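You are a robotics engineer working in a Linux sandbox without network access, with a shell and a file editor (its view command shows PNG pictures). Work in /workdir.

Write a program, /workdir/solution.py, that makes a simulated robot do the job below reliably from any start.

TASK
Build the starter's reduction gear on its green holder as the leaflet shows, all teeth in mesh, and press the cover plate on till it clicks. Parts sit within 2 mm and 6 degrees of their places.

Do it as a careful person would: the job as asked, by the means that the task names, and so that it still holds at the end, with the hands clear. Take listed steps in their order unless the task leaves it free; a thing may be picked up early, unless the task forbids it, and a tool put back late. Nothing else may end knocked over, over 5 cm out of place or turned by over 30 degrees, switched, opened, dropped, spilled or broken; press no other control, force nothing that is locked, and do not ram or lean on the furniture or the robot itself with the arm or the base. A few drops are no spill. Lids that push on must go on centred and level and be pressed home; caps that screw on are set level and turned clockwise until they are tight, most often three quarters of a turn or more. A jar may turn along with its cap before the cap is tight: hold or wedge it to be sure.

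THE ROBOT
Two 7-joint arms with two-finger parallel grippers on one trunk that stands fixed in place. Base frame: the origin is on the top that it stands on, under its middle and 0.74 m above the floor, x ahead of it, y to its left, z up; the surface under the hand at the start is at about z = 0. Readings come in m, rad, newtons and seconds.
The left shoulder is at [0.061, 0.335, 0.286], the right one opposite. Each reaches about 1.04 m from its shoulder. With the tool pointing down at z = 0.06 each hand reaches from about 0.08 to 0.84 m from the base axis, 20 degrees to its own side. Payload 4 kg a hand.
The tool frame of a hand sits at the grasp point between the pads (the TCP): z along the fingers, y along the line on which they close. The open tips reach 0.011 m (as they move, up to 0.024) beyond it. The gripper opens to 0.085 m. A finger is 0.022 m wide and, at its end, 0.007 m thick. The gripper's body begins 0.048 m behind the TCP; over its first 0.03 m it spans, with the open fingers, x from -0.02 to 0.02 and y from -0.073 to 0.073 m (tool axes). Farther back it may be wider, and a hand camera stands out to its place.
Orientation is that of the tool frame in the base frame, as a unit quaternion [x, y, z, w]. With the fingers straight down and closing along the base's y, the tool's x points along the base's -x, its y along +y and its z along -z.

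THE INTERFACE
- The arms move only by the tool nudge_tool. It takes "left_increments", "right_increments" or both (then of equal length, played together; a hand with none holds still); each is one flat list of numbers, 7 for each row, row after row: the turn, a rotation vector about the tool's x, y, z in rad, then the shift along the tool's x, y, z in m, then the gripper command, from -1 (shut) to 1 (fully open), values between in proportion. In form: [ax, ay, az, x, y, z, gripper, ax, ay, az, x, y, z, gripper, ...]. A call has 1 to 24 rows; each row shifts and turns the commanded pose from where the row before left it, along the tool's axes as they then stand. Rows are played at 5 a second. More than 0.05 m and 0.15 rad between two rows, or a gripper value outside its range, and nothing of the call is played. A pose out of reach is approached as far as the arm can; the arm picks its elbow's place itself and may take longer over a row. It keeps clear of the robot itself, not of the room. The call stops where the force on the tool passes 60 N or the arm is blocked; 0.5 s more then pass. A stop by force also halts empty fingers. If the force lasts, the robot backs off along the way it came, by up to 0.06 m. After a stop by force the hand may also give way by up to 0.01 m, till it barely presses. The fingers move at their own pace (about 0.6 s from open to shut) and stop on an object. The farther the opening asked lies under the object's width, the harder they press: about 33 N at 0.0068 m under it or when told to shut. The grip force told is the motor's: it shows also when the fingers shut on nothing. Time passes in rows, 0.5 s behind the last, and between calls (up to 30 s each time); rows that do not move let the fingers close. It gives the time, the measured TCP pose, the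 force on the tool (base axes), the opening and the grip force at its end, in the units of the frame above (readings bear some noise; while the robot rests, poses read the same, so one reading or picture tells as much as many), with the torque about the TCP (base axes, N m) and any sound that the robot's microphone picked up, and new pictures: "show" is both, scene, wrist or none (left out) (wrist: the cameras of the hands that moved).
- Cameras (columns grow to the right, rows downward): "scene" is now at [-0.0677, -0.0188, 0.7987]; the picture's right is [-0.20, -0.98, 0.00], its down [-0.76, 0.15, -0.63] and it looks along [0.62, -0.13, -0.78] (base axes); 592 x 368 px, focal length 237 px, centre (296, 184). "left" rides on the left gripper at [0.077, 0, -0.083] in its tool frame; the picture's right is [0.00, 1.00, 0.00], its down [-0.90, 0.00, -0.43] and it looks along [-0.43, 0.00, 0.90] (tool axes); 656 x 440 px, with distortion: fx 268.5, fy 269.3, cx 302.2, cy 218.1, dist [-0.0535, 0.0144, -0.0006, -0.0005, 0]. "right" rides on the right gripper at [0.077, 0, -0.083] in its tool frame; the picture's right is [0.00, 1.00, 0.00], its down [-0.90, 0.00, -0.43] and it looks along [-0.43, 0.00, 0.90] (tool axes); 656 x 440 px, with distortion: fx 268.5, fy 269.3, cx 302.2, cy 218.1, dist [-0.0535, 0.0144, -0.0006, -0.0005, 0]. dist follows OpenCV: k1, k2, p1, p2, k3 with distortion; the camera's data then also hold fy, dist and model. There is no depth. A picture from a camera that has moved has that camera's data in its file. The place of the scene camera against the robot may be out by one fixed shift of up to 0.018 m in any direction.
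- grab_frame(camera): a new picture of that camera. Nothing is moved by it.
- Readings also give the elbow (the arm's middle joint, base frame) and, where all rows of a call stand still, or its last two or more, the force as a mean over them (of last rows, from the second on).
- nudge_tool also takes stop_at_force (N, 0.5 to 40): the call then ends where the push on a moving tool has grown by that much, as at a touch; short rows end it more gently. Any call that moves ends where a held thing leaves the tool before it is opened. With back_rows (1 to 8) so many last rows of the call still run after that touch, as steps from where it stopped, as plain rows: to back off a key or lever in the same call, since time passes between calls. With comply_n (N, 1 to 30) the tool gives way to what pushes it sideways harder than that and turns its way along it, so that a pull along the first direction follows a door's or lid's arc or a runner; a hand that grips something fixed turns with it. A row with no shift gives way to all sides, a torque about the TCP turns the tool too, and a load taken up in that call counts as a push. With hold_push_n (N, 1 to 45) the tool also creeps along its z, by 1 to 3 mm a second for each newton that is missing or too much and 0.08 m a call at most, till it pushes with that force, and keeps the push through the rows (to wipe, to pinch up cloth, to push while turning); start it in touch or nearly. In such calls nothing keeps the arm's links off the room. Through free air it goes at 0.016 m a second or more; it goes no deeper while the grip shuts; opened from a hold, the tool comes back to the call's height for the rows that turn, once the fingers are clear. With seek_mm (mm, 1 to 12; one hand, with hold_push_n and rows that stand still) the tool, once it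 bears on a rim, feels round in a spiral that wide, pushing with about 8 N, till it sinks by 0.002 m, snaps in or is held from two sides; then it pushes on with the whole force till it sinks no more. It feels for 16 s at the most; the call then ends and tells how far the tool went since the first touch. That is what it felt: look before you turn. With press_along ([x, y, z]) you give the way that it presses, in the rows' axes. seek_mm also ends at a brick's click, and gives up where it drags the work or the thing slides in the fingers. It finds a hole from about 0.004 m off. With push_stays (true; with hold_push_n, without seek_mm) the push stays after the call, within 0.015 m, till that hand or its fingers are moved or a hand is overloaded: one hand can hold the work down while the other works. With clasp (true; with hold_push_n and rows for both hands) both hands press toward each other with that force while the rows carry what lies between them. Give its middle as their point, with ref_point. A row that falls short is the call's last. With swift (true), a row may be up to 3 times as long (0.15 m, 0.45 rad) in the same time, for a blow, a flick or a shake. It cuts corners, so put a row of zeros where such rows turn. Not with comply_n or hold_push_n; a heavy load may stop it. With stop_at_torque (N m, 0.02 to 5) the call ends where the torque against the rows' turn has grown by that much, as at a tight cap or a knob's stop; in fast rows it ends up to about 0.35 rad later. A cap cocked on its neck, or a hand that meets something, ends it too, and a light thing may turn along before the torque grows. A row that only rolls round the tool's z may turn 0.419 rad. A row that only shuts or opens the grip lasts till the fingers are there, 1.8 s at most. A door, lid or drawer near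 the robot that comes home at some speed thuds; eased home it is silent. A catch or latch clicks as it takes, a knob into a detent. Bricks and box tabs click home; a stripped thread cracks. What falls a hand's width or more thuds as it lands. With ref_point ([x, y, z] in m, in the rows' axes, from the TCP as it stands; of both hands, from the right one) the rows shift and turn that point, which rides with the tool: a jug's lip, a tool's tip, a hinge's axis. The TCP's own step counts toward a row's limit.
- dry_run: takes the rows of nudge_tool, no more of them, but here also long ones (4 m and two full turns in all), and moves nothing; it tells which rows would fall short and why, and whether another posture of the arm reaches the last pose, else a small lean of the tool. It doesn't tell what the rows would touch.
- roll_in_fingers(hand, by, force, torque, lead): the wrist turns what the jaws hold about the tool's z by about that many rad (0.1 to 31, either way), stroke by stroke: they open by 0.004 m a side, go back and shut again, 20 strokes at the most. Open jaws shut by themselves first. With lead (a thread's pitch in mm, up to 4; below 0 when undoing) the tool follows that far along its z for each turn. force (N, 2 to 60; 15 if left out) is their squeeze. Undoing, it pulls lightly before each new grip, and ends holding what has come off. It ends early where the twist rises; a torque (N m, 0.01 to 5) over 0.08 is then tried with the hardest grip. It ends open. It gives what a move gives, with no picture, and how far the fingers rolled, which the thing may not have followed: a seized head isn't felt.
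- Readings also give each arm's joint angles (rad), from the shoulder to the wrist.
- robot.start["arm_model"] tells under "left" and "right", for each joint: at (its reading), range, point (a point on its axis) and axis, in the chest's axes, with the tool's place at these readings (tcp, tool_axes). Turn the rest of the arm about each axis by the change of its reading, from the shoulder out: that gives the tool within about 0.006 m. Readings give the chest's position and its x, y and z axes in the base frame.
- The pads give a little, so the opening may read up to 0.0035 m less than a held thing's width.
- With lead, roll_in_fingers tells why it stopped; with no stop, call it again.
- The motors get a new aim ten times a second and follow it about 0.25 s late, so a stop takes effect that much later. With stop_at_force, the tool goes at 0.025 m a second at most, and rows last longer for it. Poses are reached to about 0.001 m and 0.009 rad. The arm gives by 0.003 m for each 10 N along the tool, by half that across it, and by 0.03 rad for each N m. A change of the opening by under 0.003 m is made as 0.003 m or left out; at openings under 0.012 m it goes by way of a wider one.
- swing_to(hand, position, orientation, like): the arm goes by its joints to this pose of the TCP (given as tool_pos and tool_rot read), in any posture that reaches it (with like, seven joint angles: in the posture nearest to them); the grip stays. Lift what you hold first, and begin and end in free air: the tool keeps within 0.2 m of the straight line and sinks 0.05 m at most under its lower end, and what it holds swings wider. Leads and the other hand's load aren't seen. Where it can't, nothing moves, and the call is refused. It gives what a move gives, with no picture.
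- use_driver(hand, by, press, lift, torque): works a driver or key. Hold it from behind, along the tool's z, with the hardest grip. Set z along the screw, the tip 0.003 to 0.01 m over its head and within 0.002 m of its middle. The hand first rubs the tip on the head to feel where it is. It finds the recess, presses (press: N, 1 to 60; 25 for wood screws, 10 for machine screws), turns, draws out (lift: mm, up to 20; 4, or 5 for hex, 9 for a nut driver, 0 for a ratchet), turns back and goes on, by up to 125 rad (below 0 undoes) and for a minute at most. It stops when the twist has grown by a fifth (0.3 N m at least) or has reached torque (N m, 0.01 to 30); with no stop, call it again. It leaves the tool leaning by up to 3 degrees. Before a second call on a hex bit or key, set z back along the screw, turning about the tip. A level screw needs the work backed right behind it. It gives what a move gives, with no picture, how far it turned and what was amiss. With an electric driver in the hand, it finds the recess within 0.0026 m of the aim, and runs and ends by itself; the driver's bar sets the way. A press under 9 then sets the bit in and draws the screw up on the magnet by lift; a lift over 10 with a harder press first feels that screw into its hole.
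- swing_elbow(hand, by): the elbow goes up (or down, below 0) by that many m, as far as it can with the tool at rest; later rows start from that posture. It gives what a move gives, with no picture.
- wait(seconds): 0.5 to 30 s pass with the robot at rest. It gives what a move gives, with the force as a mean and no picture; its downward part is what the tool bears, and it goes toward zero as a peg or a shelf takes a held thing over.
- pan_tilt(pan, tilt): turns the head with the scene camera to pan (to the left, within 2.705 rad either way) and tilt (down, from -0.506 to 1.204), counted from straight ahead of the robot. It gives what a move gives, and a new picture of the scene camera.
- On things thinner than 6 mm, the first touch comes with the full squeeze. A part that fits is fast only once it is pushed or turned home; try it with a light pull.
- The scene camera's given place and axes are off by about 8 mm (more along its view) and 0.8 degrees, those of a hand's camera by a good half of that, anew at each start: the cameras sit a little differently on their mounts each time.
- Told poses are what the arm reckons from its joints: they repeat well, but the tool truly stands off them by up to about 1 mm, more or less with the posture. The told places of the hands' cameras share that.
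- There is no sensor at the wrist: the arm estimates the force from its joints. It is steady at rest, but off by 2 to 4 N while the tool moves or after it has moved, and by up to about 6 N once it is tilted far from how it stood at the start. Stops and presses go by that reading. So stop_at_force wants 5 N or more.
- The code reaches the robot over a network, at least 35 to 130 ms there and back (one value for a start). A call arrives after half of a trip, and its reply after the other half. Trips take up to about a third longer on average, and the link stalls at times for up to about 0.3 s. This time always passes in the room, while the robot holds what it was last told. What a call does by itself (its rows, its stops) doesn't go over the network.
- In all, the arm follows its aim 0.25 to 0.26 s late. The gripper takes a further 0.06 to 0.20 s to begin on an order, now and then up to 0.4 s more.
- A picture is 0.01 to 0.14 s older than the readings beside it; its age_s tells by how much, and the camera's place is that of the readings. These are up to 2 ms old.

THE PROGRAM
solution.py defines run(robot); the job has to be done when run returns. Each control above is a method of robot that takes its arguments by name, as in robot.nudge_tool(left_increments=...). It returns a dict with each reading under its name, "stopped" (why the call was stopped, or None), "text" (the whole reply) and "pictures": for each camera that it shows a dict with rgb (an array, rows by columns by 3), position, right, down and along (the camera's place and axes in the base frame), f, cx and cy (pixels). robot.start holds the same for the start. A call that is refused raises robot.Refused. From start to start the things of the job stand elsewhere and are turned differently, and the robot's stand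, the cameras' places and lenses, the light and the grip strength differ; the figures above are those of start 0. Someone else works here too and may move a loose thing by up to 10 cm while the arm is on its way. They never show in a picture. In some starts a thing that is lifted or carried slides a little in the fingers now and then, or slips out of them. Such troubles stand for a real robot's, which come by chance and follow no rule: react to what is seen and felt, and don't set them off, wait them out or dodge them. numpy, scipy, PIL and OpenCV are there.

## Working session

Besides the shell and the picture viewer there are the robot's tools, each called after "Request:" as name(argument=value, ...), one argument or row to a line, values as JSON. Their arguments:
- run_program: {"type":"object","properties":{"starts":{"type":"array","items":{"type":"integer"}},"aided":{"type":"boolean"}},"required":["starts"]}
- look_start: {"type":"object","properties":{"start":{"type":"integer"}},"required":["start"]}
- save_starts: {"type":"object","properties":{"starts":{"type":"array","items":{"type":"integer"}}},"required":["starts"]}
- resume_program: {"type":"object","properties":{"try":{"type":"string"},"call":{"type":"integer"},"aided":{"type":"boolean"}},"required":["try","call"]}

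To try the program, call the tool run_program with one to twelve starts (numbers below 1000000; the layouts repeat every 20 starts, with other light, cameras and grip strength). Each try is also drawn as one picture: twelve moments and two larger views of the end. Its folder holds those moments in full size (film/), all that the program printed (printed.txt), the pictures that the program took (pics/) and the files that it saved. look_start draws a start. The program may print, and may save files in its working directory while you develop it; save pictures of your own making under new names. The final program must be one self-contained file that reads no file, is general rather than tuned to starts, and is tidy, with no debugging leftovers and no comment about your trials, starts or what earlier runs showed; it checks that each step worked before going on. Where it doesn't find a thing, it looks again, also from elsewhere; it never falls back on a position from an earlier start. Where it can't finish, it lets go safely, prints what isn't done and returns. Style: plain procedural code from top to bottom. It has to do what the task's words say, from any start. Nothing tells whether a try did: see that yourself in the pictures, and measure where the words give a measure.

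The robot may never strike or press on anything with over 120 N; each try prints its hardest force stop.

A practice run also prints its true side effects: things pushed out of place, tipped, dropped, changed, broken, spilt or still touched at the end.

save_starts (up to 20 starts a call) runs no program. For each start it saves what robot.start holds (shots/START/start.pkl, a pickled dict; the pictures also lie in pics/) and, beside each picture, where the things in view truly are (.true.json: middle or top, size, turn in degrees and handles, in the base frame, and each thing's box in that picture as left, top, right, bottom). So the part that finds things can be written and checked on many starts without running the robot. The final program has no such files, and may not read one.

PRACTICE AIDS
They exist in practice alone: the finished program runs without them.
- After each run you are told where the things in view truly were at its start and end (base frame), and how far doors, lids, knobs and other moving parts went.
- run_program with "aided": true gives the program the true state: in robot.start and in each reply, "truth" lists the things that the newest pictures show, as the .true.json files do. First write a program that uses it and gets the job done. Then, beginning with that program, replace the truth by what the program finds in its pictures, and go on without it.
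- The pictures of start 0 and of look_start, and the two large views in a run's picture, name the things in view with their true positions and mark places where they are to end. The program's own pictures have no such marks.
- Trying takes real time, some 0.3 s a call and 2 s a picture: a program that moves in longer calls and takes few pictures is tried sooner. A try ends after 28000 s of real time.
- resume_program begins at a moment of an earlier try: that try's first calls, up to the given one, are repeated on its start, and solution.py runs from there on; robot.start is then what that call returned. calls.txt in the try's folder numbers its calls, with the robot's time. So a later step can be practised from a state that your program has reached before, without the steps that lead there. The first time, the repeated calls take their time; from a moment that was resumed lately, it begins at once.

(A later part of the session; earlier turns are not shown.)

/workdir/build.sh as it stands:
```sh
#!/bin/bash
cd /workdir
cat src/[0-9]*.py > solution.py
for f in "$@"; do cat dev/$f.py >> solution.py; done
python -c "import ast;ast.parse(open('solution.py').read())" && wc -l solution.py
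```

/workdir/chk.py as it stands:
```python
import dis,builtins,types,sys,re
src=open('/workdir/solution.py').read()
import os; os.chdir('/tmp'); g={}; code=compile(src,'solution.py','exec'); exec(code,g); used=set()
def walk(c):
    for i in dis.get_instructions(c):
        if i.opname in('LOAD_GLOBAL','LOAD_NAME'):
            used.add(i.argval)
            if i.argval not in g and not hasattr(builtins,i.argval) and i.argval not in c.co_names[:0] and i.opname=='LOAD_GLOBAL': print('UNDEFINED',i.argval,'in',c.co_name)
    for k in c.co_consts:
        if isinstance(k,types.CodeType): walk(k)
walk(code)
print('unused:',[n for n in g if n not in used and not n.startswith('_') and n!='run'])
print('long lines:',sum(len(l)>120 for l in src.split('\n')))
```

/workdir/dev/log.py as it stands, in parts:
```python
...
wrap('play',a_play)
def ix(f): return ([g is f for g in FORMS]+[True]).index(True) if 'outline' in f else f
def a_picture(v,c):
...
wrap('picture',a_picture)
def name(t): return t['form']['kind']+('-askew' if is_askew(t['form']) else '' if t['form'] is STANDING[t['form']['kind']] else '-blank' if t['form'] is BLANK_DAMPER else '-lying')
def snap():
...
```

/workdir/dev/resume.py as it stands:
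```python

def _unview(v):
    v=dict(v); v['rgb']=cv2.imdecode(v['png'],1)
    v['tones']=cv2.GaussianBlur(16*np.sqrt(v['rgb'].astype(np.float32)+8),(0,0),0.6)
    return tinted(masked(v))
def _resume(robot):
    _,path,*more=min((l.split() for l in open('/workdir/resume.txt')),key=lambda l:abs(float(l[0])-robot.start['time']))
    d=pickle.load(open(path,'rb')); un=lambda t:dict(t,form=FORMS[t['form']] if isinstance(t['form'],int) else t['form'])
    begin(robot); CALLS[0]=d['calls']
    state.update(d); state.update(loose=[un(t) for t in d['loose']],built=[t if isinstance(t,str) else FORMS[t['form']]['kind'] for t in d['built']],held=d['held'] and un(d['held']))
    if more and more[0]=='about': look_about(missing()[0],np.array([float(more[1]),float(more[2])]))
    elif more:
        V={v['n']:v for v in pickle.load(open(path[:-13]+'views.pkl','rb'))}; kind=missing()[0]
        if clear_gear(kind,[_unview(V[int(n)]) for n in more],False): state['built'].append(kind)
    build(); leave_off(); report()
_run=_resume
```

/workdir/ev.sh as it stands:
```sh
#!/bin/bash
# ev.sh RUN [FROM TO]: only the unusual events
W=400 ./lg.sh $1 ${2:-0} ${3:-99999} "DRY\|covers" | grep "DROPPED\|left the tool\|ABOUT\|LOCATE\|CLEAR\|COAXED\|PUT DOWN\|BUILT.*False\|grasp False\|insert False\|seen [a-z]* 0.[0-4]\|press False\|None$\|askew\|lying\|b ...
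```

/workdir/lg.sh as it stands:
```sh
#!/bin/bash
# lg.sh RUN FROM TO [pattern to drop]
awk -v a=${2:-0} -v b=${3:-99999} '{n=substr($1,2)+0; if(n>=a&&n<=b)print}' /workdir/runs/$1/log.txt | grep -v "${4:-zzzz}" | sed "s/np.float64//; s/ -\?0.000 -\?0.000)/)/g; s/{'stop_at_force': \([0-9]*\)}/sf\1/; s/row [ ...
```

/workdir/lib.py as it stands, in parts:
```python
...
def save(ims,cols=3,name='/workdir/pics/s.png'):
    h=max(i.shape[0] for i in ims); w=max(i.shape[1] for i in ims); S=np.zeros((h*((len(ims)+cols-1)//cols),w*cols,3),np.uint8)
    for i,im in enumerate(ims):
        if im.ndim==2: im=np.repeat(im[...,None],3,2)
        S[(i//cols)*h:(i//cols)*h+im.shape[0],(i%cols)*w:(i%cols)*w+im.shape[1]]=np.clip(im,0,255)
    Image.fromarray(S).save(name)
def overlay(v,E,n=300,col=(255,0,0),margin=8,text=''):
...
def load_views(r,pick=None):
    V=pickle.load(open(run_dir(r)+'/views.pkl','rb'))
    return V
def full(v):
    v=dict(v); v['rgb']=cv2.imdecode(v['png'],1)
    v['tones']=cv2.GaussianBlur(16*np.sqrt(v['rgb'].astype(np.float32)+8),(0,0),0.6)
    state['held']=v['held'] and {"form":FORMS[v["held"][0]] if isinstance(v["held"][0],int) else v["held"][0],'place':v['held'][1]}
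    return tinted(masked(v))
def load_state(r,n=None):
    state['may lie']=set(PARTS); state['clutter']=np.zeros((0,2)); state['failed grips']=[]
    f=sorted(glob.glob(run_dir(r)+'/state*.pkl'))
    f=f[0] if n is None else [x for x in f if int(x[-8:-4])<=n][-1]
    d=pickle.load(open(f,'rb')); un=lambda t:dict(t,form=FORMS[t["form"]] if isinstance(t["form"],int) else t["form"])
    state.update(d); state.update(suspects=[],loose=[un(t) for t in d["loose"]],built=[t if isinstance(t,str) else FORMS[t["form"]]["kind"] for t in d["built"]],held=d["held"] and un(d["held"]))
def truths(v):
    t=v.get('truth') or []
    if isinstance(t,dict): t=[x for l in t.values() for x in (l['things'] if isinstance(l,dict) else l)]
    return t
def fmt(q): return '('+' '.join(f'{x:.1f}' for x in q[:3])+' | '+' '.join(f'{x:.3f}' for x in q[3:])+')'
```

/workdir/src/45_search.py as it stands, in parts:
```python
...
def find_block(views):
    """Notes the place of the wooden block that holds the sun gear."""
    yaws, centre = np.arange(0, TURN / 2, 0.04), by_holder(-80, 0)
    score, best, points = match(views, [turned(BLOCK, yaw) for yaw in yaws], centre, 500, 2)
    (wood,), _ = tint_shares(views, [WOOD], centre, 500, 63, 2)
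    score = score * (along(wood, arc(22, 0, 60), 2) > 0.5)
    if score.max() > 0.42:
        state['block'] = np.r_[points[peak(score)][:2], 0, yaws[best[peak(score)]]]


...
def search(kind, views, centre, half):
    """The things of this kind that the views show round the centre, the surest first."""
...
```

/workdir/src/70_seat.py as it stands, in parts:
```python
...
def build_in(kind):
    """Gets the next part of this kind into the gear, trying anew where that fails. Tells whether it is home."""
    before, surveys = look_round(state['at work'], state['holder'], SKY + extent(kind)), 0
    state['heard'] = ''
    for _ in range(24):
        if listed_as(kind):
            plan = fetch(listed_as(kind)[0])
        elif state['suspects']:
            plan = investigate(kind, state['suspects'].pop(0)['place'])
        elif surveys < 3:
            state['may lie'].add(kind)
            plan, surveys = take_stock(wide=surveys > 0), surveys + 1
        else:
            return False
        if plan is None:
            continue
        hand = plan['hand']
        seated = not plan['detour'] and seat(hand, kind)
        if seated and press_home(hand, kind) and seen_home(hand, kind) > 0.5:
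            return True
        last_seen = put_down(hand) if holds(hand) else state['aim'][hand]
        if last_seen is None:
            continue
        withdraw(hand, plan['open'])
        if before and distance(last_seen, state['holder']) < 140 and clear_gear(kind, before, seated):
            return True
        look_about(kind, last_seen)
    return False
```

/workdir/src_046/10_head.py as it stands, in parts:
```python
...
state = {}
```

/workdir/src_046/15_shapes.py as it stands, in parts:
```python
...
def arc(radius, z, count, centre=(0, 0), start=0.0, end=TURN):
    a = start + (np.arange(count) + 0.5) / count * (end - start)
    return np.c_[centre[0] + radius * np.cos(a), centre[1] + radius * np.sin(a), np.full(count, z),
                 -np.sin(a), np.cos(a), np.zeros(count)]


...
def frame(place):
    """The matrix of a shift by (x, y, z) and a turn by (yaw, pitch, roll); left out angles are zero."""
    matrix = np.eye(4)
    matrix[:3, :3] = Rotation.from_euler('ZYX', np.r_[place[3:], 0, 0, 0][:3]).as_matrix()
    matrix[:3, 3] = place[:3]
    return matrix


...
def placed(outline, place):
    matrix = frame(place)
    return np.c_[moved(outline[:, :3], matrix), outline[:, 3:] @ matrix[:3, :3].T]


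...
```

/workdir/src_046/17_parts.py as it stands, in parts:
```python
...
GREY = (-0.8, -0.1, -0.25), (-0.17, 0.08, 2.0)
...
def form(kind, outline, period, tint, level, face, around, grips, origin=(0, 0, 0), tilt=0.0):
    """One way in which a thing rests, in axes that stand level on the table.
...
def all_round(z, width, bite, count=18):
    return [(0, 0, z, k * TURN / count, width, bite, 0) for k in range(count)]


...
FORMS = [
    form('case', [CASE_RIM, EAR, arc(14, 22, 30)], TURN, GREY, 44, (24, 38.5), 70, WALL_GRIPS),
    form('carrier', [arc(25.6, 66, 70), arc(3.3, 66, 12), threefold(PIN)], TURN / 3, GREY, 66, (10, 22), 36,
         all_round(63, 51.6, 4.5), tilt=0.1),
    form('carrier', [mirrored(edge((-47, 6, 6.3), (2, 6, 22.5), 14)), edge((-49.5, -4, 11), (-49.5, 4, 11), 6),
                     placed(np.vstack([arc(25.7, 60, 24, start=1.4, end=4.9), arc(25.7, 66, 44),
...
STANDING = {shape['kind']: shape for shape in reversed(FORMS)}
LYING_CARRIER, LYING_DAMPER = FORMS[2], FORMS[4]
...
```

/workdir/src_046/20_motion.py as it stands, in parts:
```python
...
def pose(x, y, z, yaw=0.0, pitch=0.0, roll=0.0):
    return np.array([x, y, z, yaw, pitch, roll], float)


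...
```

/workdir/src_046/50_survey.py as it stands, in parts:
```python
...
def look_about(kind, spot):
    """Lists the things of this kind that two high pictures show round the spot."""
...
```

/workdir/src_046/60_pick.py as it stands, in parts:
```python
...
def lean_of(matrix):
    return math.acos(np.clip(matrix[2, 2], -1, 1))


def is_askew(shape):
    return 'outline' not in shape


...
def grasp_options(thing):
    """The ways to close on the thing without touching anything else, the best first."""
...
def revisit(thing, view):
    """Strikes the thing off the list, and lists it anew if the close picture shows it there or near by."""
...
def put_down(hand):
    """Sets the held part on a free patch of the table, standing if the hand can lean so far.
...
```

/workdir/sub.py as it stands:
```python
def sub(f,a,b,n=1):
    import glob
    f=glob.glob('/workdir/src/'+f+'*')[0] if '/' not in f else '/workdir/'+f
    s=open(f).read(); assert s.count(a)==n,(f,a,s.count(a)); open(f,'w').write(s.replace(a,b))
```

```bash
cd /workdir && for a in "043_start69 66 92" "043_start76 70 90" "046_start232 70 86" "046_start235 68 90" "046_start237 68 86"; do echo "== $a"; W=185 ./lg.sh $a 'DRY' | grep -v "sf12\|refine\|sf8"; done
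```

```text
== 043_start69 66 92
[66] play move r (107.1 56.6 56.5 | -2.239 -0.002 -0.001) e (0.2 0.2 -0.4 | 0.002 -0.002 -0.001) F [-1.1, -0.9, 1.1] w 20.5 sf9  
[69] DROPPED case grasp (106.9 56.4 64.8 | -2.239 -0.001 -0.003) w 7.9
[69] grasp True w 7.9 (0.2 37.8 -57.1 | 0.524)
[74] play move r (336.7 -72.3 121.6 | -0.526 -0.002 -0.001) e (-1.4 -0.3 15.5 | -0.004 -0.002 -0.001) F [-4.3, -4.0, -0.9] w 7.9 sf6  TOUCH
[75] play move r (337.2 -72.3 122.0 | -0.520 0.002 0.001) e (-0.9 -0.3 15.9 | 0.001 0.002 0.001) F [-3.3, -4.0, -0.3] w 7.9 sf6  TOUCH
[76] play bear_down r (333.4 -80.0 110.9 | -0.449 0.015 0.091) e (-3.8 -7.7 -11.1 | 0.071 0.012 0.090) F [-0.6, 0.4, -2.6] w 7.9 {hold_push_n: 8, seek_mm: 3}  it sank and bears again, o
[82] play move r (338.2 -72.1 122.8 | -0.522 0.004 0.001) e (0.1 -0.1 16.7 | -0.000 0.004 0.001) F [-1.9, -0.7, -2.5] w 7.9 sf6  TOUCH
[83] play move r (338.1 -72.2 122.8 | -0.522 0.004 0.001) e (0.0 -0.2 16.7 | -0.000 0.004 0.001) F [-2.4, -1.7, -3.9] w 7.9 sf6  TOUCH
[84] play bear_down r (333.9 -74.3 116.4 | -0.510 -0.007 0.062) e (-4.2 -2.1 -6.4 | 0.012 -0.011 0.061) F [-1.0, -0.6, -0.4] w 7.9 {hold_push_n: 8, seek_mm: 4}  it sank and bears again,
[88] play move r (338.1 -72.1 122.1 | -0.518 -0.001 -0.002) e (0.0 -0.1 16.0 | 0.004 -0.001 -0.002) F [-1.8, -0.6, -2.0] w 7.9 sf6  TOUCH
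[89] play move r (337.6 -72.7 121.1 | -0.526 -0.001 0.004) e (-0.5 -0.7 15.0 | -0.004 -0.001 0.004) F [-2.6, -1.3, -3.7] w 7.9 sf6  TOUCH
[90] play bear_down r (332.3 -73.7 115.7 | -0.501 -0.009 0.029) e (-5.3 -1.0 -5.4 | 0.025 -0.008 0.025) F [-3.7, 0.1, -0.5] w 7.9 {hold_push_n: 8, seek_mm: 5}  it sank and bears again, 
[91] insert False (-4.7 -1.8 30.8 | 0.018 -0.011 0.028)
== 043_start76 70 90
[72] DROPPED case grasp (220.1 151.1 65.3 | -2.957 -0.000 0.004) w 8.1
[72] grasp True w 8.1 (0.3 -37.8 -58.2 | 1.871)
[77] play move r (393.7 -50.2 113.5 | -1.865 0.002 0.001) e (0.3 0.0 6.0 | 0.004 0.002 0.001) F [0.4, 1.5, -3.2] w 8.1 sf6  TOUCH
[78] play move r (393.8 -50.3 113.5 | -1.865 0.002 0.001) e (0.4 -0.1 6.0 | 0.004 0.002 0.001) F [0.3, 1.5, -3.3] w 8.1 sf6  TOUCH
[79] play bear_down r (394.0 -51.0 112.9 | -1.865 0.009 -0.006) e (0.2 -0.7 -0.6 | -0.000 0.008 -0.007) F [-3.5, 8.2, 3.6] w 8.1 {hold_push_n: 8, seek_mm: 3}  
[80] insert True (0.6 -0.8 6.9 | 0.004 0.010 -0.006)
[82] play move r (396.6 -55.6 135.2 | -1.865 0.001 -0.002) e (2.6 -4.6 -2.7 | 0.000 -0.008 0.004) F [2.7, 2.2, -2.5] w 15.7 {}  
[86] play move r (356.8 -39.3 108.3 | -1.859 -0.003 0.000) e (-0.4 0.1 4.2 | 0.003 -0.003 0.000) F [2.2, 2.3, 1.3] w 69.9 sf7  TOUCH
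[88] press True                      
[90] gear [ 0.2  -0.21 -0.   -0.  ] pin 0.000
[90] seen case 1.00
[90] BUILT case True real 388
== 046_start232 70 86
[71] grasp True w 8.1 (0.2 -37.8 -58.0 | 1.571 0.000 -0.002)
[76] play move r (295.5 -39.5 111.4 | -1.574 0.001 -0.001) e (0.0 -0.0 4.3 | -0.003 -0.001 -0.001) F [-1.1, 0.7, -2.8] w 8.1 sf6  TOUCH
[77] play move r (295.6 -39.5 111.4 | -1.574 0.001 -0.001) e (0.1 -0.0 4.3 | -0.003 -0.001 -0.001) F [-0.6, 0.4, -2.7] w 8.1 sf6  TOUCH
[78] play bear_down r (296.2 -39.6 110.9 | -1.571 -0.006 -0.011) e (0.6 -0.1 -0.5 | 0.003 -0.007 -0.010) F [-1.1, 1.4, -3.2] w 8.1 {hold_push_n: 8, seek_mm: 3}  it sank and bears again,
[79] insert True (0.8 0.2 5.5 | 0.003 -0.009 -0.010)
[84] play move r (258.3 -39.4 108.3 | -1.571 -0.001 0.001) e (0.6 0.2 4.4 | -0.001 -0.001 0.001) F [-0.7, 0.4, 0.3] w 69.9 sf7  TOUCH
[86] press True                     
== 046_start235 68 90
[70] DROPPED case grasp (218.1 211.0 65.5 | -2.989 0.000 -0.002) w 8.1
[70] grasp True w 8.1 (-0.1 37.8 -57.7 | 0.824)
[74] play move r (329.2 34.0 113.4 | -0.821 -0.001 0.003) e (-0.1 -0.4 6.9 | 0.001 -0.001 0.003) F [0.2, -1.0, -1.0] w 8.1 sf6  TOUCH
[75] play move r (329.2 34.2 113.4 | -0.823 -0.001 0.003) e (-0.1 -0.2 6.9 | -0.001 -0.001 0.003) F [-0.1, -1.4, -0.8] w 8.1 sf6  TOUCH
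[76] play bear_down r (329.2 30.5 111.8 | -0.786 0.020 0.007) e (0.0 -3.7 -1.6 | 0.037 0.021 0.004) F [-3.3, -1.7, 8.9] w 8.3 {hold_push_n: 8, seek_mm: 3}  
[77] insert True (-0.1 -3.9 6.8 | 0.036 0.020 0.007)
[79] play move r (331.0 31.0 133.2 | -0.790 0.015 0.005) e (1.8 0.5 -3.6 | -0.004 -0.005 -0.002) F [0.1, -1.4, -1.6] w 15.6 {}  
[83] play move r (356.6 60.8 108.2 | -0.786 -0.001 0.003) e (-0.3 0.6 4.5 | -0.000 -0.001 0.003) F [0.1, -1.3, 3.9] w 69.9 sf7  TOUCH
[85] press True                     
[87] gear [-0.   -0.26  0.    0.01] pin 0.000
[87] seen case 1.00
[87] BUILT case True real 480
== 046_start237 68 86
[70] grasp True w 8.0 (-0.0 37.8 -57.3 | 2.918)
[74] play move r (348.8 46.8 109.7 | -2.917 0.002 0.002) e (-0.0 0.0 3.6 | -0.001 0.002 0.002) F [-2.4, -2.2, 5.0] w 8.0 sf6  
[75] play move r (348.7 46.8 109.7 | -2.917) e (-0.1 0.0 3.6 | -0.001) F [-1.5, -0.7, -1.5] w 8.0 sf6  TOUCH
[76] play move r (348.7 46.7 109.8 | -2.917 0.000 -0.002) e (-0.1 -0.1 3.7 | -0.001 0.000 -0.002) F [-1.6, -0.9, -1.9] w 8.0 sf6  TOUCH
[77] play bear_down r (350.5 49.2 109.7 | -2.955 -0.006 -0.001) e (1.8 2.5 -0.1 | -0.038 -0.006 0.001) F [-3.2, -1.7, -1.3] w 8.0 {hold_push_n: 8, seek_mm: 3}  it sank and bears again, 
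[78] insert True (1.7 2.4 5.1 | -0.039 -0.008 -0.001)
[83] play move r (357.5 10.4 107.8 | -2.959 0.004 0.000) e (0.2 0.5 4.2 | -0.003 0.004 0.000) F [-2.1, -0.9, 0.8] w 70.4 sf7  TOUCH
[85] press True                      
```

```bash
cd /workdir && cat > ed13.py <<'EOF'
from sub import sub
sub('17','''    form('sun', [arc(4.4, 101, 24), arc(6, 100, 36)], 0, GREY, 101, (2, 4), 15, all_round(101, 11.7, 16)),
''','''    *(form('sun', [arc(4.4, top, 24), arc(6, top - 1, 36)], 0, GREY, top, (2, 4), 15, all_round(top, 11.7, 16),
           (0, 0, top - 101)) for top in (101, 42)),  # in the block, and on its tip
''')
sub('60','''    forms = [(rank, rest, own @ frame([0, 0, 0, turn]) @ np.linalg.inv(frame(rest['origin'])))
             for rank, rest in enumerate(rest for rest in FORMS if rest['kind'] == kind)
             for turn in (0, STANDING[kind]['period'])]
''','''    on_table = [rest for rest in FORMS if rest['kind'] == kind and rest is not STANDING['sun']]
    forms = [(rank, rest, own @ frame([0, 0, 0, turn]) @ np.linalg.inv(frame(rest['origin'])))
             for rank, rest in enumerate(on_table) for turn in (0, STANDING[kind]['period'])]
''')
sub('70','''    """Presses the part down with the finger tips, and tells whether they then rest where its top should be."""
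''','''    """Presses the part down with the finger tips. Tells whether they then rest where its top should be.

    The cover has also to click.
    """
    def silent():
        return kind == 'cover' and 'snap' not in state['heard']

''')
sub('70','''q[2] + 1.5 or kind == 'cover' and 'snap' not in state['heard']:''','''q[2] + 1.5 or silent():''')
sub('70','''    return down
''','''    return down and not silent()
''')
sub('90','''    elif 'snap' not in state['heard']:
        print('The gear is built and its cover is pressed down, but it was not heard to click.')
''','')
EOF
python ed13.py; cat > t59.py <<'EOF'
from lib import *
import lib
V=load_views('046_start235')
for n,spot in ((742,(166,149)),(802,(241,210)),(875,(167,-60)),(908,(167,-150)),(679,(414,197))):
    load_state('046_start235',n); state['loose']=[]
    vs=[full(v) for v in V if n-6<v['n']<=n and 'look_about' in v['who']]
    print(n,len(vs),[([f is t['form'] for f in FORMS].index(True),fmt(t['place'][:4]),round(t['sure'],2)) for t in search('sun',vs,np.array(spot),260)],[(t['centre'],t['tilt']) for t in truths(vs[0]) if t['name']=='sun gear'])
for n,near in ((758,(167,150)),(767,(167,150)),(823,(241,210))):
    load_state('046_start235',n); state['loose']=[]
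    v=full([v for v in V if v['n']==n][0])
    t=revisit({'form':FORMS[12],'place':pose(*near,0),'sure':0.7},v); print(n,t and ([f is t['form'] for f in FORMS].index(True),fmt(t['place']),t['sure']))
    print([(p['hand'],fmt(p['pose']),p['detour']) for p in grasp_options(t)[:2]])
EOF
python t59.py; python t52.py sun
```

```text
742 2 [(12, '(300.1 114.0 -0.7 | 0.000)', np.float64(0.61)), (12, '(300.5 25.8 -0.7 | 0.000)', np.float64(0.58)), (12, '(166.6 150.3 -0.7 | 0.000)', np.float64(0.48)), (12, '(385.3 114.8 5.3 | 0.000)', np.float64(0.47))] [([0.167, 0.15, 0.021], 0)]
802 2 [(12, '(394.1 122.5 5.3 | 0.000)', np.float64(0.61)), (11, '(359.2 142.0 -0.7 | 0.000)', np.float64(0.52)), (12, '(241.5 210.7 -0.7 | 0.000)', np.float64(0.47))] [([0.241, 0.21, 0.021], 0)]
875 2 [(12, '(167.5 -59.3 -0.7 | 0.000)', np.float64(0.52))] [([0.168, -0.06, 0.021], 0)]
908 2 [(13, '(150.3 -131.0 0.3 | 2.388)', np.float64(0.51)), (12, '(390.3 -6.2 0.3 | 0.000)', np.float64(0.51))] [([0.152, -0.131, 0.008], 96)]
679 2 [(13, '(420.1 219.7 63.2 | 1.540)', np.float64(0.48))] [([0.415, 0.219, 0.071], 96)]
758 (12, '(166.5 149.7 0.0 | 0.000 0.000 0.000)', np.float64(0.6745415030657893))
[('right', '(166.5 149.7 50.5 | -0.698 0.000 0.000)', 0), ('right', '(166.5 149.7 50.5 | -1.047 0.000 0.000)', 0)]
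767 (12, '(166.5 149.7 0.1 | 0.000 0.000 0.000)', np.float64(0.7457295149765858))
[('right', '(166.5 149.7 50.6 | -0.349 0.000 0.000)', 0), ('right', '(166.5 149.7 50.6 | -0.698 0.000 0.000)', 0)]
823 (12, '(241.4 210.1 0.1 | 0.000 0.000 0.000)', np.float64(0.6007597026886777))
[('right', '(241.4 210.1 50.6 | -0.349 0.000 0.000)', 0), ('right', '(241.4 210.1 50.6 | -0.698 0.000 0.000)', 0)]
sun ['case', 'carrier', 'damper', 'damper', 'damper', 'ring', 'bush', 'bush', 'bush', 'planet', 'planet']
2642 options
(356.6 20.0 119.3 | -3.142 0.819 0.000) 17.2 room 18.7 let go 225 from the gear, z 24 t 1.9
(345.6 16.5 121.0 | -3.143 0.008 -0.175) 11.7 room 19.2 let go 224 from the gear, z 16 t 2.0
(341.9 20.0 123.4 | -3.142 0.583 0.000) 11.7 room 18.7 let go 225 from the gear, z 22 t 2.0
(337.3 20.0 122.1 | -3.142 0.829 0.000) 11.7 room 18.7 let go 225 from the gear, z 18 t 2.0
(355.7 20.0 122.0 | -3.142 0.694 0.000) 17.2 room 18.7 let go 225 from the gear, z 22 t 2.0
(368.3 20.0 123.7 | -0.000 -0.221 0.000) 17.2 room 18.7 let go 283 from the gear, z 25 t 2.2
```

```bash
cd /workdir && cat > t60.py <<'EOF'
from lib import *
V=load_views('046_start235'); ims=[]
O=np.vstack([arc(4.4,42,24),arc(6,41,36),arc(8.3,17,30)])
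for n,p in ((740,(166.5,149.7)),(742,(166.5,149.7)),(758,(166.5,149.7)),(767,(166.5,149.7)),(802,(241.4,210.1)),(823,(241.4,210.1))):
    load_state('046_start235',n); v=full(min(V,key=lambda v:abs(v['n']-n)))
    E=placed(O,pose(*p,0)); ims+= [overlay(v,E,200,None,14,str(v['n'])),overlay(v,E,200,(255,0,0),14)]
save(ims,6)
EOF
python t60.py
```

```text
(no output)
```

View /workdir/pics/s.png

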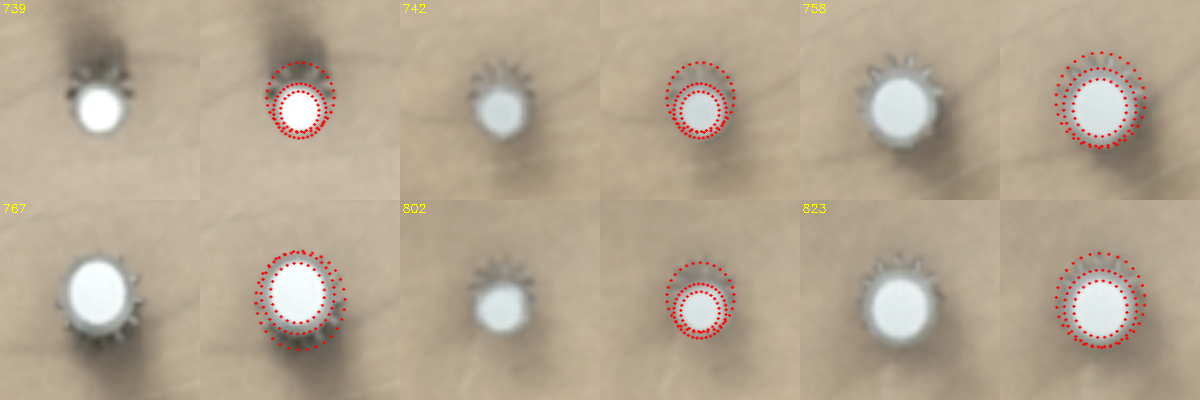

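```bash
cd /workdir && cat > ed14.py <<'EOF'
from sub import sub
sub('17','''    *(form('sun', [arc(4.4, top, 24), arc(6, top - 1, 36)], 0, GREY, top, (2, 4), 15, all_round(top, 11.7, 16),
           (0, 0, top - 101)) for top in (101, 42)),  # in the block, and on its tip
''','''    form('sun', [arc(4.4, 101, 24), arc(6, 100, 36)], 0, GREY, 101, (2, 4), 15, all_round(101, 11.7, 16)),
''')
sub('17','''LYING_CARRIER, LYING_DAMPER = FORMS[2], FORMS[4]
''','''LYING_CARRIER, LYING_DAMPER = FORMS[2], FORMS[4]
# Out of its block, the sun gear stands only where it is set down with care.
SUN_ON_TIP = form('sun', [arc(4.4, 42, 36), arc(6, 41, 14)], 0, GREY, 42, (2, 4), 15, all_round(42, 11.7, 16),
                  (0, 0, -59))
''')
sub('60','''    if is_askew(shape):
        centre, slant''','''    if is_askew(shape) and (kind != 'sun' or lean_of(own) >= 0.9):
        centre, slant''')
sub('60','''[rest for rest in FORMS if rest['kind'] == kind and rest is not STANDING['sun']]''','''[SUN_ON_TIP if rest is STANDING['sun'] else rest for rest in FORMS if rest['kind'] == kind]''')
sub('60','''        look_about(thing['form']['kind'], put_down(plan['hand']))
        return True
''','''        spot = put_down(plan['hand'])
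        if spot is not None:
            look_about(thing['form']['kind'], spot)
        return True
''')
EOF
python ed14.py
sed -i 's/def ix(f): return (\[g is f for g in FORMS\]+\[True\])/def ix(f): return ([g is f for g in FORMS]+[True])/' dev/log.py
sed -i 's/FORMS\[t\["form"\]\] if/(FORMS+[SUN_ON_TIP])[t["form"]] if/; s/FORMS\[v\["held"\]\[0\]\]/(FORMS+[SUN_ON_TIP])[v["held"][0]]/' lib.py
sed -i "s/FORMS\[t\['form'\]\] if/(FORMS+[SUN_ON_TIP])[t['form']] if/" dev/resume.py
sed -i "s/else '-blank' if t\['form'\] is BLANK_DAMPER else/else '-blank' if t['form'] is BLANK_DAMPER else '-tip' if t['form'] is SUN_ON_TIP else/" dev/log.py
sed -i 's/FORMS\[12\]/SUN_ON_TIP/; s/\[f is t\[.form.\] for f in FORMS\]/[f is t["form"] for f in FORMS+[SUN_ON_TIP]]/g' t59.py
python t59.py; python t52.py sun; for r in 232 234 236 237 238 240 241 242 243; do echo "== $r"; W=130 ./ev.sh 046_start$r | grep -v "choose\|CLEAR False" | head -40; done
```

```text
742 2 [] [([0.167, 0.15, 0.021], 0)]
802 2 [(11, '(359.2 142.0 -0.7 | 0.000)', np.float64(0.52))] [([0.241, 0.21, 0.021], 0)]
875 2 [] [([0.168, -0.06, 0.021], 0)]
908 2 [(12, '(150.3 -131.0 0.3 | 2.388)', np.float64(0.51))] [([0.152, -0.131, 0.008], 96)]
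679 2 [(12, '(420.1 219.7 63.2 | 1.540)', np.float64(0.48))] [([0.415, 0.219, 0.071], 96)]
758 (14, '(166.5 149.7 0.1 | 0.000 0.000 0.000)', np.float64(0.7565951781086553))
[('right', '(166.5 149.7 50.6 | -0.698 0.000 0.000)', 0), ('right', '(166.5 149.7 50.6 | -1.047 0.000 0.000)', 0)]
767 (14, '(166.5 149.7 0.1 | 0.000 0.000 0.000)', np.float64(0.871474212666345))
[('right', '(166.5 149.7 50.6 | -0.349 0.000 0.000)', 0), ('right', '(166.5 149.7 50.6 | -0.698 0.000 0.000)', 0)]
823 (14, '(241.4 210.1 0.1 | 0.000 0.000 0.000)', np.float64(0.7433269488820033))
[('right', '(241.4 210.1 50.6 | -0.349 0.000 0.000)', 0), ('right', '(241.4 210.1 50.6 | -0.698 0.000 0.000)', 0)]
sun ['case', 'carrier', 'damper', 'damper', 'damper', 'ring', 'bush', 'bush', 'bush', 'planet', 'planet']
2642 options
(356.6 20.0 119.3 | -3.142 0.819 0.000) 17.2 room 18.7 let go 225 from the gear, z 24 t 2.8
(345.6 16.5 121.0 | -3.143 0.008 -0.175) 11.7 room 19.2 let go 224 from the gear, z 16 t 1.4
(341.9 20.0 123.4 | -3.142 0.583 0.000) 11.7 room 18.7 let go 225 from the gear, z 22 t 1.4
(337.3 20.0 122.1 | -3.142 0.829 0.000) 11.7 room 18.7 let go 225 from the gear, z 18 t 3.2
(355.7 20.0 122.0 | -3.142 0.694 0.000) 17.2 room 18.7 let go 225 from the gear, z 22 t 3.4
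(368.3 20.0 123.7 | -0.000 -0.221 0.000) 17.2 room 18.7 let go 283 from the gear, z 25 t 1.7
== 232
[104] grasp False w 63 None
[106] revisit carrier (57 128 -1 | 1.521) -> None
[112] ABOUT (57 128 -1 | 1.521) suspects 
[158] STOCK False
[158] carrier-lying(74,-61)0.65 ring(219,255)0.93 sun(384,193)0.81 cover(309,-187)0.84 bush(379,-45)0.92 bush(161,-140)0.92 bush(2
[160] revisit carrier-lying (73 -61 -0 | 0.085) -> (carrier-lying, (73 -61 -0 | 0.110), (0.86))
[167] LOCATE carrier 0.56 [ 62.23 -62 17 ] tilt 72 TRUE [([0.062, -0.062, 0.018], 71)]
[187] PUT DOWN [ 67.65 -190.37 60.64]
[192] ABOUT (67 -190 60 | ) carrier(65,-190)0.87 suspects 
[469] play move l (161 -213 39 | 2.439) w 15 SLIP
[475] ABOUT (161 -213 39 | 2.439) planet(330,70)0.90 planet(171,-347)0.95 planet(161,-213)0.87 suspects 
[626] play move l (309 -186 107 | 1.745) w 24 SLIP
[633] ABOUT (309 -186 107 | 1.745) cover(310,-189)0.79 suspects 
[647] DROPPED cover seat (284 -115 154 | 3.505) w 23.7
[655] LOCATE cover 0.02 [ 299.21 -119.89 111.07] tilt 96 TRUE []
[660] ABOUT (284 -115 154 | 3.505) cover(310,-189)0.80 suspects 
== 234
[71] play move r (326 196 150 | -2.156) w 0 SLIP
[78] ABOUT (326 196 150 | -2.156) case(326,176)0.94 suspects 
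[119] DROPPED carrier grasp (297 65 88 | -1.148) w 44.6
[127] LOCATE carrier 0.03 [334.42 -5.82 43.44] tilt 23 TRUE [([0.299, 0.065, 0.04], 0)]
[132] ABOUT (297 65 88 | -1.148) carrier(298,66)0.84 suspects 
[285] play set_fingers l (357 8 111 | 2.094) w 58 SLIP
[402] DROPPED planet grasp (227 -187 38 | 1.681) w 15.8
[409] ABOUT (227 -187 38 | 1.681) planet(225,-48)0.91 planet(446,-179)0.97 planet(227,-188)0.80 suspects 
== 236
[168] DROPPED damper grasp (498 -25 39 | 0.303) w 0.0
[175] ABOUT (498 -25 39 | 0.303) damper(316,-316)0.96 damper(260,397)0.66 damper(360,147)0.85 damper(496,-26)0.74 damper(386,223)0
[211] revisit damper (360 147 61 | 2.407) -> None
[216] ABOUT (360 147 61 | 2.407) damper(260,397)0.66 damper(386,223)0.56 damper(492,-16)0.77 damper(333,123)0.47 suspects (333,170
[262] play move l (222 11 115 | 1.343) w 62 SLIP
[269] ABOUT (222 11 115 | 1.343) ring(219,12)0.94 suspects 
[314] DROPPED bush grasp (259 -150 39 | 0.704) w 3.7
[321] ABOUT (259 -150 39 | 0.704) bush(476,-370)0.94 bush(259,-149)0.97 bush(180,-95)0.84 suspects 
[462] DROPPED planet grasp (219 -157 100 | 3.058) w 16.1
[470] ABOUT (219 -157 100 | 3.058) planet(501,49)0.90 planet(218,-156)0.77 planet-lying(408,-80)0.49 suspects 
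[576] STOCK False
[590] DROPPED sun seat (354 -0 161 | -1.735) w 3.1
[603] LOCATE sun 0.18 [351.74 -37.35 81.55] tilt 9 TRUE [([0.38, 0.041, 0.008], 96)]
[609] ABOUT (354 -0 161 | -1.735) sun-lying(379,42)0.57 suspects 
[611] revisit sun-lying (378 41 -1 | 5.233) -> (sun-lying, (379 41 -1 | 5.223), (0.69))
[622] LOCATE sun 0.55 [378.65 42.11 6.44] tilt 104 TRUE [([0.38, 0.041, 0.008], 96)]
[633] play move r (187 200 133 | -3.150 0.895 0.000) w 8 SLIP
[637] PUT DOWN [215.47 200.55 131.18]
[642] ABOUT (215 200 131 | ) sun-lying(251,222)0.55 suspects 
[646] revisit sun-lying (251 222 -0 | 4.203) -> (sun-lying, (252 222 -0 | 4.201), (0.62))
[688] DROPPED cover grasp (393 -165 106 | -2.437) w 23.9
[697] LOCATE cover 0.00 [ 375.02 -108.75 87.65] tilt 131 TRUE []
[702] ABOUT (393 -165 106 | -2.437) cover(393,-165)0.87 suspects 
[726] play move r (356 -38 136 | -0.997) w 18 SLIP
== 237
[53] case(290,191)0.76 carrier-lying(282,122)0.50 ring(192,48)0.75 sun(425,262)0.51 sun(365,427)0.48 cover(156,-195)0.91 bush(348,
[96] revisit carrier-lying (282 122 -0 | 2.385) -> (carrier-lying, (284 120 -1 | 2.358), (0.69))
[107] DROPPED carrier seat (346 29 175 | -0.717 0.396 0.000) w 44.0
[115] LOCATE carrier 0.24 [284.05 33.45 22.44] tilt 72 TRUE [([0.284, 0.033, 0.021], 79)]
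[120] ABOUT (346 29 175 | -0.717 0.396 0.000) carrier-lying(271,39)0.56 suspects 
[123] revisit carrier-lying (271 39 -0 | 2.637) -> (carrier-lying, (276 37 -0 | 2.651), (0.66))
[150] insert False (14 -11 59 | 0.013 0.119 -0.006)
[159] PUT DOWN None
[162] revisit carrier (192 219 -0 | 2.356) -> None
[166] ABOUT (192 219 -0 | 2.356) suspects (204,185)0.81
[172] LOCATE carrier 0.58 [196.95 196.11 34.55] tilt 138 TRUE [([0.196, 0.197, 0.037], 137)]
[191] PUT DOWN [277.38 220.28 55.22]
[196] ABOUT (277 220 55 | ) carrier-lying(267,212)0.62 suspects 
[199] revisit carrier-lying (266 212 -0 | 6.103) -> (carrier-lying, (266 212 -1 | 6.107), (0.68))
[458] play move r (444 -183 131 | -1.365) w 16 SLIP
[466] ABOUT (444 -183 131 | -1.365) planet(217,-282)0.95 planet(357,-162)0.98 planet(472,-183)1.00 suspects 
[511] DROPPED planet seat (419 -77 141 | -3.094) w 16.0
[519] LOCATE planet 0.11 [352.95 41.15 82.17] tilt 90 TRUE [([0.367, -0.006, 0.083], 0)]
[524] ABOUT (419 -77 141 | -3.094) planet(217,-282)0.95 planet(457,-178)0.96 suspects 
[571] play move l (215 -281 94 | 1.991) w 16 SLIP
[577] ABOUT (215 -281 94 | 1.991) planet(215,-282)0.99 suspects 
== 238
[68] DROPPED case seat (340 78 166 | -2.611) w 0.0
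[76] LOCATE case 0.03 [360.24 161. 92.39] tilt 93 TRUE []
[82] ABOUT (340 78 166 | -2.611) case(414,190)0.79 suspects 
[266] play move l (294 73 136 | 2.351) w 62 SLIP
[276] LOCATE ring 0.06 [331.53 107.69 108.78] tilt 88 TRUE []
[282] ABOUT (294 73 136 | 2.351) ring(408,129)0.85 suspects 
[291] grasp False w 84 None
[315] PUT DOWN [ 48.44 -150.25 35.53]
[321] ABOUT (48 -150 35 | ) ring(67,-164)0.87 suspects 
[564] DROPPED sun seat (416 88 161 | -1.092) w 3.2
[572] LOCATE sun 0.08 [305.37 93.53 83.47] tilt 11 TRUE []
[577] ABOUT (416 88 161 | -1.092) sun(499,100)0.60 suspects 
[625] DROPPED cover seat (215 100 153 | -2.458) w 23.9
[633] LOCATE cover 0.05 [204.98 124.29 89.79] tilt 105 TRUE []
[638] ABOUT (215 100 153 | -2.458) cover(132,130)0.80 suspects 
[662] play move r (295 72 134 | -0.364) w 18 SLIP
== 240
[74] DROPPED case seat (320 83 167 | -2.686) w 0.0
[82] LOCATE case 0.04 [364.01 35.75 118.85] tilt 70 TRUE []
[87] ABOUT (320 83 167 | -2.686) case(320,141)0.92 suspects 
[165] DROPPED damper grasp (201 78 40 | 1.943) w 0.0
[172] ABOUT (201 78 40 | 1.943) damper(261,-311)0.83 damper(228,-88)0.70 damper(258,402)0.63 damper(201,74)0.80 damper(459,142)0.7
[236] revisit damper (459 141 62 | 0.268) -> None
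[241] ABOUT (459 141 62 | 0.268) damper(258,402)0.63 damper(228,-89)0.80 suspects (472,162)0.69 (459,129)0.57
[352] DROPPED bush seat (337 -103 141 | 3.491) w 3.5
[360] LOCATE bush 0.02 [376 -46.04 95 ] tilt 78 TRUE [([0.375, -0.045, 0.083], 0)]
[366] ABOUT (337 -103 141 | 3.491) bush(193,-181)0.87 bush(322,-178)0.96 suspects (95,-6)0.80
[569] STOCK False
[615] DROPPED cover seat (355 -40 154 | -3.027) w 24.2
[623] LOCATE cover 0.10 [386.01 -99.97 82.66] tilt 125 TRUE []
[628] ABOUT (355 -40 154 | -3.027) cover(384,-128)0.67 suspects 
== 241
[93] play move r (358 -36 127 | -0.843 0.007 0.015) w 70 SLIP
[93] press False 
[101] LOCATE case 0.49 [354.35 -37.58 77.38] tilt 12 TRUE [([0.361, -0.038, 0.078], 12)]
[118] PUT DOWN [168.26 169.96 25.87]
[123] ABOUT (168 170 25 | ) case(166,170)0.89 suspects 
[129] LOCATE case 0.01 [313.99 22.96 143. ] tilt 124 TRUE []
[134] ABOUT (358 -36 127 | -0.843 0.007 0.015) case(166,170)0.89 suspects 
[300] DROPPED ring seat (335 180 134 | -2.188) w 62.4
[307] ABOUT (335 180 134 | -2.188) ring(328,266)0.78 suspects 
[351] DROPPED bush seat (341 28 142 | -3.491) w 3.6
[359] LOCATE bush 0.02 [341.66 16.85 99.03] tilt 89 TRUE []
[364] ABOUT (341 28 142 | -3.491) bush(455,-231)0.85 bush(290,-289)0.75 bush(307,90)0.90 suspects (106,-2)1.00
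[483] DROPPED planet seat (275 -179 141 | 2.077) w 15.9
[491] ABOUT (275 -179 141 | 2.077) planet(311,-202)0.93 planet(355,-136)0.85 planet(227,-251)0.83 suspects 
[597] DROPPED sun seat (377 1 160 | 0.994) w 3.3
[605] LOCATE sun 0.09 [398.82 20.74 75.64] tilt 17 TRUE []
[610] ABOUT (377 1 160 | 0.994) sun-lying(401,56)0.53 suspects 
[613] revisit sun-lying (401 56 -1 | 3.840) -> (sun-lying, (399 59 -1 | 4.123), (0.65))
[630] PUT DOWN None
[633] revisit sun-lying (242 -220 -1 | 3.142) -> (sun-lying, (241 -220 -1 | 3.165), (0.82))
[678] DROPPED cover seat (362 -81 154 | -3.158) w 24.0
[689] LOCATE cover 0.08 [ 381.68 -111.32 71.84] tilt 99 TRUE []
[695] ABOUT (362 -81 154 | -3.158) cover(377,-169)0.78 suspects 
== 242
[73] DROPPED case seat (230 157 167 | -2.288) w 0.0
[80] ABOUT (230 157 167 | -2.288) case(246,173)0.91 suspects 
[380] DROPPED planet grasp (309 -200 100 | 1.129) w 16.0
[387] ABOUT (309 -200 100 | 1.129) planet(55,-67)0.93 planet(95,-184)0.82 planet(310,-199)0.95 suspects 
== 243
[434] DROPPED planet seat (366 28 141 | 1.476) w 15.9
[442] LOCATE planet 0.12 [371.64 2.77 89.63] tilt 74 TRUE [([0.372, 0.021, 0.083], 0), ([0.34, 0.017, 0.083], 0)]
[448] ABOUT (366 28 141 | 1.476) planet(381,107)0.73 planet(487,251)0.50 suspects 
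```

```bash
cd /workdir && W=175 ./lg.sh 046_start232 88 170 'zzz' | head -40; cat > t61.py <<'EOF'
from lib import *
V=load_views(sys.argv[1]); last=None
for v in V:
    if int(sys.argv[3])<=v['n']<=int(sys.argv[4]):
        print(v['n'],v['camera'],v['who'][1],fmt(v['tool']),[(t['centre'],t['tilt']) for t in truths(v) if t['name']==sys.argv[2]])
EOF
python t61.py 046_start232 'planet carrier' 85 125; awk '$1>=88 && $1<=112' runs/046_start232/joints.txt | cut -c1-170
```

```text
[88] gear [ 0.19  0.07 -0.   -0.  ] pin 0.000
[88] seen case 1.00
[88] BUILT case True real 430
[95] choose carrier (right, (60.3 126.6 81.1 | -3.049), 0, 51.6, 63.6, deep 4.5)
[98] revisit carrier (60.3 126.6 1.8 | 1.489) -> (carrier, (57.8 128.4 -1.1 | 1.521), (0.79))
[99] choose carrier (right, (57.8 128.4 78.2 | -0.573), 0, 51.6, 63.6, deep 4.5)
[102] play move r (57.4 128.1 96.8 | -0.572 -0.001 -0.002) e (-0.4 -0.3 0.1 | 0.001 -0.001 -0.002) F [-0.9, 1.2, -0.5] w 63.9 sf12  
[102] refine 1 (1.0 -0.4 0.0 | -0.007) 0.07
[104] grasp False w 63.9 None
[106] revisit carrier (57.8 128.4 -1.1 | 1.521) -> None
[112] ABOUT (57.8 128.4 -1.1 | 1.521)   suspects 
[158] STOCK False {left: array([257.49, -40.15,  -0.61,   0.  ]), right: array([257.68, -39.6 ,  -0.42,   0.  ])} [383.68 232.38   0.     1.56] [437.68  25.46   0.     0.  ]
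[158] carrier-lying(74,-61)0.65 ring(219,255)0.93 sun(384,193)0.81 cover(309,-187)0.84 bush(379,-45)0.92 bush(161,-140)0.92 bush(292,-342)0.93 planet(162,-211)0.97 planet(330,
[158] choose carrier-lying None
[160] revisit carrier-lying (73.7 -61.0 -0.5 | 0.085) -> (carrier-lying, (73.2 -61.1 -0.8 | 0.110), (0.86))
[160] choose carrier-lying None
[167] LOCATE carrier 0.56 [ 62.23 -62.3   17.9 ] tilt 72 TRUE [([0.062, -0.062, 0.018], 71)]
[168] choose carrier-askew (left, (94.1 -56.4 36.5 | -0.185 0.492 -0.363), 1, (51.6), np.float64(63.5), deep 8.7)
88 right look_down (257.5 -88.8 134.8 | -1.571 -0.001 0.001) [([0.058, 0.128, 0.04], 0)]
90 right look_down (257.3 -88.3 180.7 | -1.571 -0.001 0.001) [([0.058, 0.128, 0.04], 0)]
92 right look_down (257.4 -41.7 180.4 | -1.571 -0.001 0.001) [([0.058, 0.128, 0.04], 0)]
94 right look_down (235.8 -39.2 180.4 | -3.170 -0.004 -0.002) [([0.058, 0.128, 0.04], 0)]
98 right look_down (116.1 100.0 134.6 | -0.452 -0.004 -0.001) [([0.058, 0.128, 0.04], 0)]
102 right grasp (57.4 128.1 96.8 | -0.572 -0.001 -0.002) [([0.062, -0.062, 0.018], 71)]
106 right look_down (119.8 123.9 134.4 | -0.072 -0.002 0.004) [([0.062, -0.062, 0.018], 71)]
109 right look_down (40.3 160.9 239.9 | -4.235 0.000 0.000) [([0.062, -0.062, 0.018], 71)]
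112 right look_down (95.0 128.8 240.4 | 0.002 -0.002 0.004) [([0.062, -0.062, 0.018], 71)]
114 right survey (304.1 -33.8 265.2 | 0.144 0.002 -0.006) [([0.062, -0.062, 0.018], 71)]
116 right survey (318.3 -86.6 139.9 | -0.662 -0.001 -0.002) [([0.062, -0.062, 0.018], 71)]
118 right survey (279.6 -144.6 265.2 | -1.360 -0.000 0.003) [([0.062, -0.062, 0.018], 71)]
120 right survey (247.9 -53.7 140.5 | -2.156 0.004 0.002) [([0.062, -0.062, 0.018], 71)]
122 right survey (211.7 -48.6 265.1 | -2.955 -0.000 0.002) [([0.062, -0.062, 0.018], 71)]
124 right survey (194.3 5.3 140.3 | -3.759 -0.003 -0.001) [([0.062, -0.062, 0.018], 71)]
88 r move (257.5 -88.8 134.8 | -1.571 -0.001 0.001) [ 1.21  0.29  0.4   2.2  -0.17  0.68  0.88] [ 0.11 -0.22  0.69]
90 r move (257.3 -88.3 180.7 | -1.571 -0.001 0.001) [ 1.24  0.19  0.41  2.12 -0.1   0.85  0.8 ] [ 0.09 -0.26  0.7 ]
92 r move (257.4 -41.7 180.4 | -1.571 -0.001 0.001) [ 1.3   0.27  0.41  2.02 -0.14  0.88  0.76] [ 0.1  -0.22  0.69]
94 r move (235.8 -39.2 180.4 | -3.170 -0.004 -0.002) [ 1.6   0.28  0.72  2.05 -0.24  0.89 -0.77] [ 0.06 -0.21  0.69]
96 ELBOW swing_elbow right [ 1.6   0.28  0.72  2.05 -0.24  0.89 -0.77] [ 1.28  0.24  0.31  2.04 -0.1   0.87 -0.93] None
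98 r move (116.1 100.0 134.6 | -0.452 -0.004 -0.001) [ 1.18  0.54 -0.38  1.8   0.26  0.86  1.01] [ 0.15 -0.14  0.65]
101 r move (58.0 128.7 120.1 | -0.572 -0.001 -0.002) [ 1.34  0.6  -0.35  1.73  0.26  0.86  0.77] [ 0.12 -0.1   0.63]
102 r move (57.4 128.1 96.8 | -0.572 -0.001 -0.002) [ 1.35  0.64 -0.33  1.76  0.27  0.8   0.75] [ 0.12 -0.09  0.62]
103 r set_fingers (57.5 128.2 97.0 | -0.572 -0.001 -0.002) [ 1.35  0.64 -0.33  1.76  0.27  0.8   0.75] [ 0.12 -0.09  0.62]
104 r move (57.8 128.7 135.3 | -0.572 -0.001 -0.002) [ 1.33  0.58 -0.36  1.71  0.25  0.9   0.77] [ 0.12 -0.11  0.64]
106 r move (119.8 123.9 134.4 | -0.072 -0.002 0.004) [ 1.12  0.6  -0.48  1.72  0.34  0.91  1.33] [ 0.17 -0.12  0.64]
108 r move (67.6 148.5 240.4 | -2.846 -0.004 -0.003) [ 1.6   0.45  0.08  1.49 -0.04  1.2  -1.22] [ 0.06 -0.15  0.66]
109 r move (40.3 160.9 239.9 | -4.235 0.000 0.000) [ 1.87  0.5   0.41  1.45 -0.2   1.23 -2.53] [ 0.01 -0.13  0.65]
111 r move (79.1 138.5 240.1 | -1.220 0.000 0.000) [ 1.33  0.46 -0.29  1.51  0.14  1.2   0.27] [ 0.11 -0.15  0.66]
112 r move (95.0 128.8 240.4 | 0.002 -0.002 0.004) [ 1.12  0.48 -0.57  1.54  0.27  1.2   1.41] [ 0.15 -0.16  0.66]
```

```bash
cd /workdir && ./build.sh && python chk.py && cp -r src src_047 && ./build.sh log late
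```

```text
1942 solution.py
unused: []
long lines: 0
2048 solution.py
```

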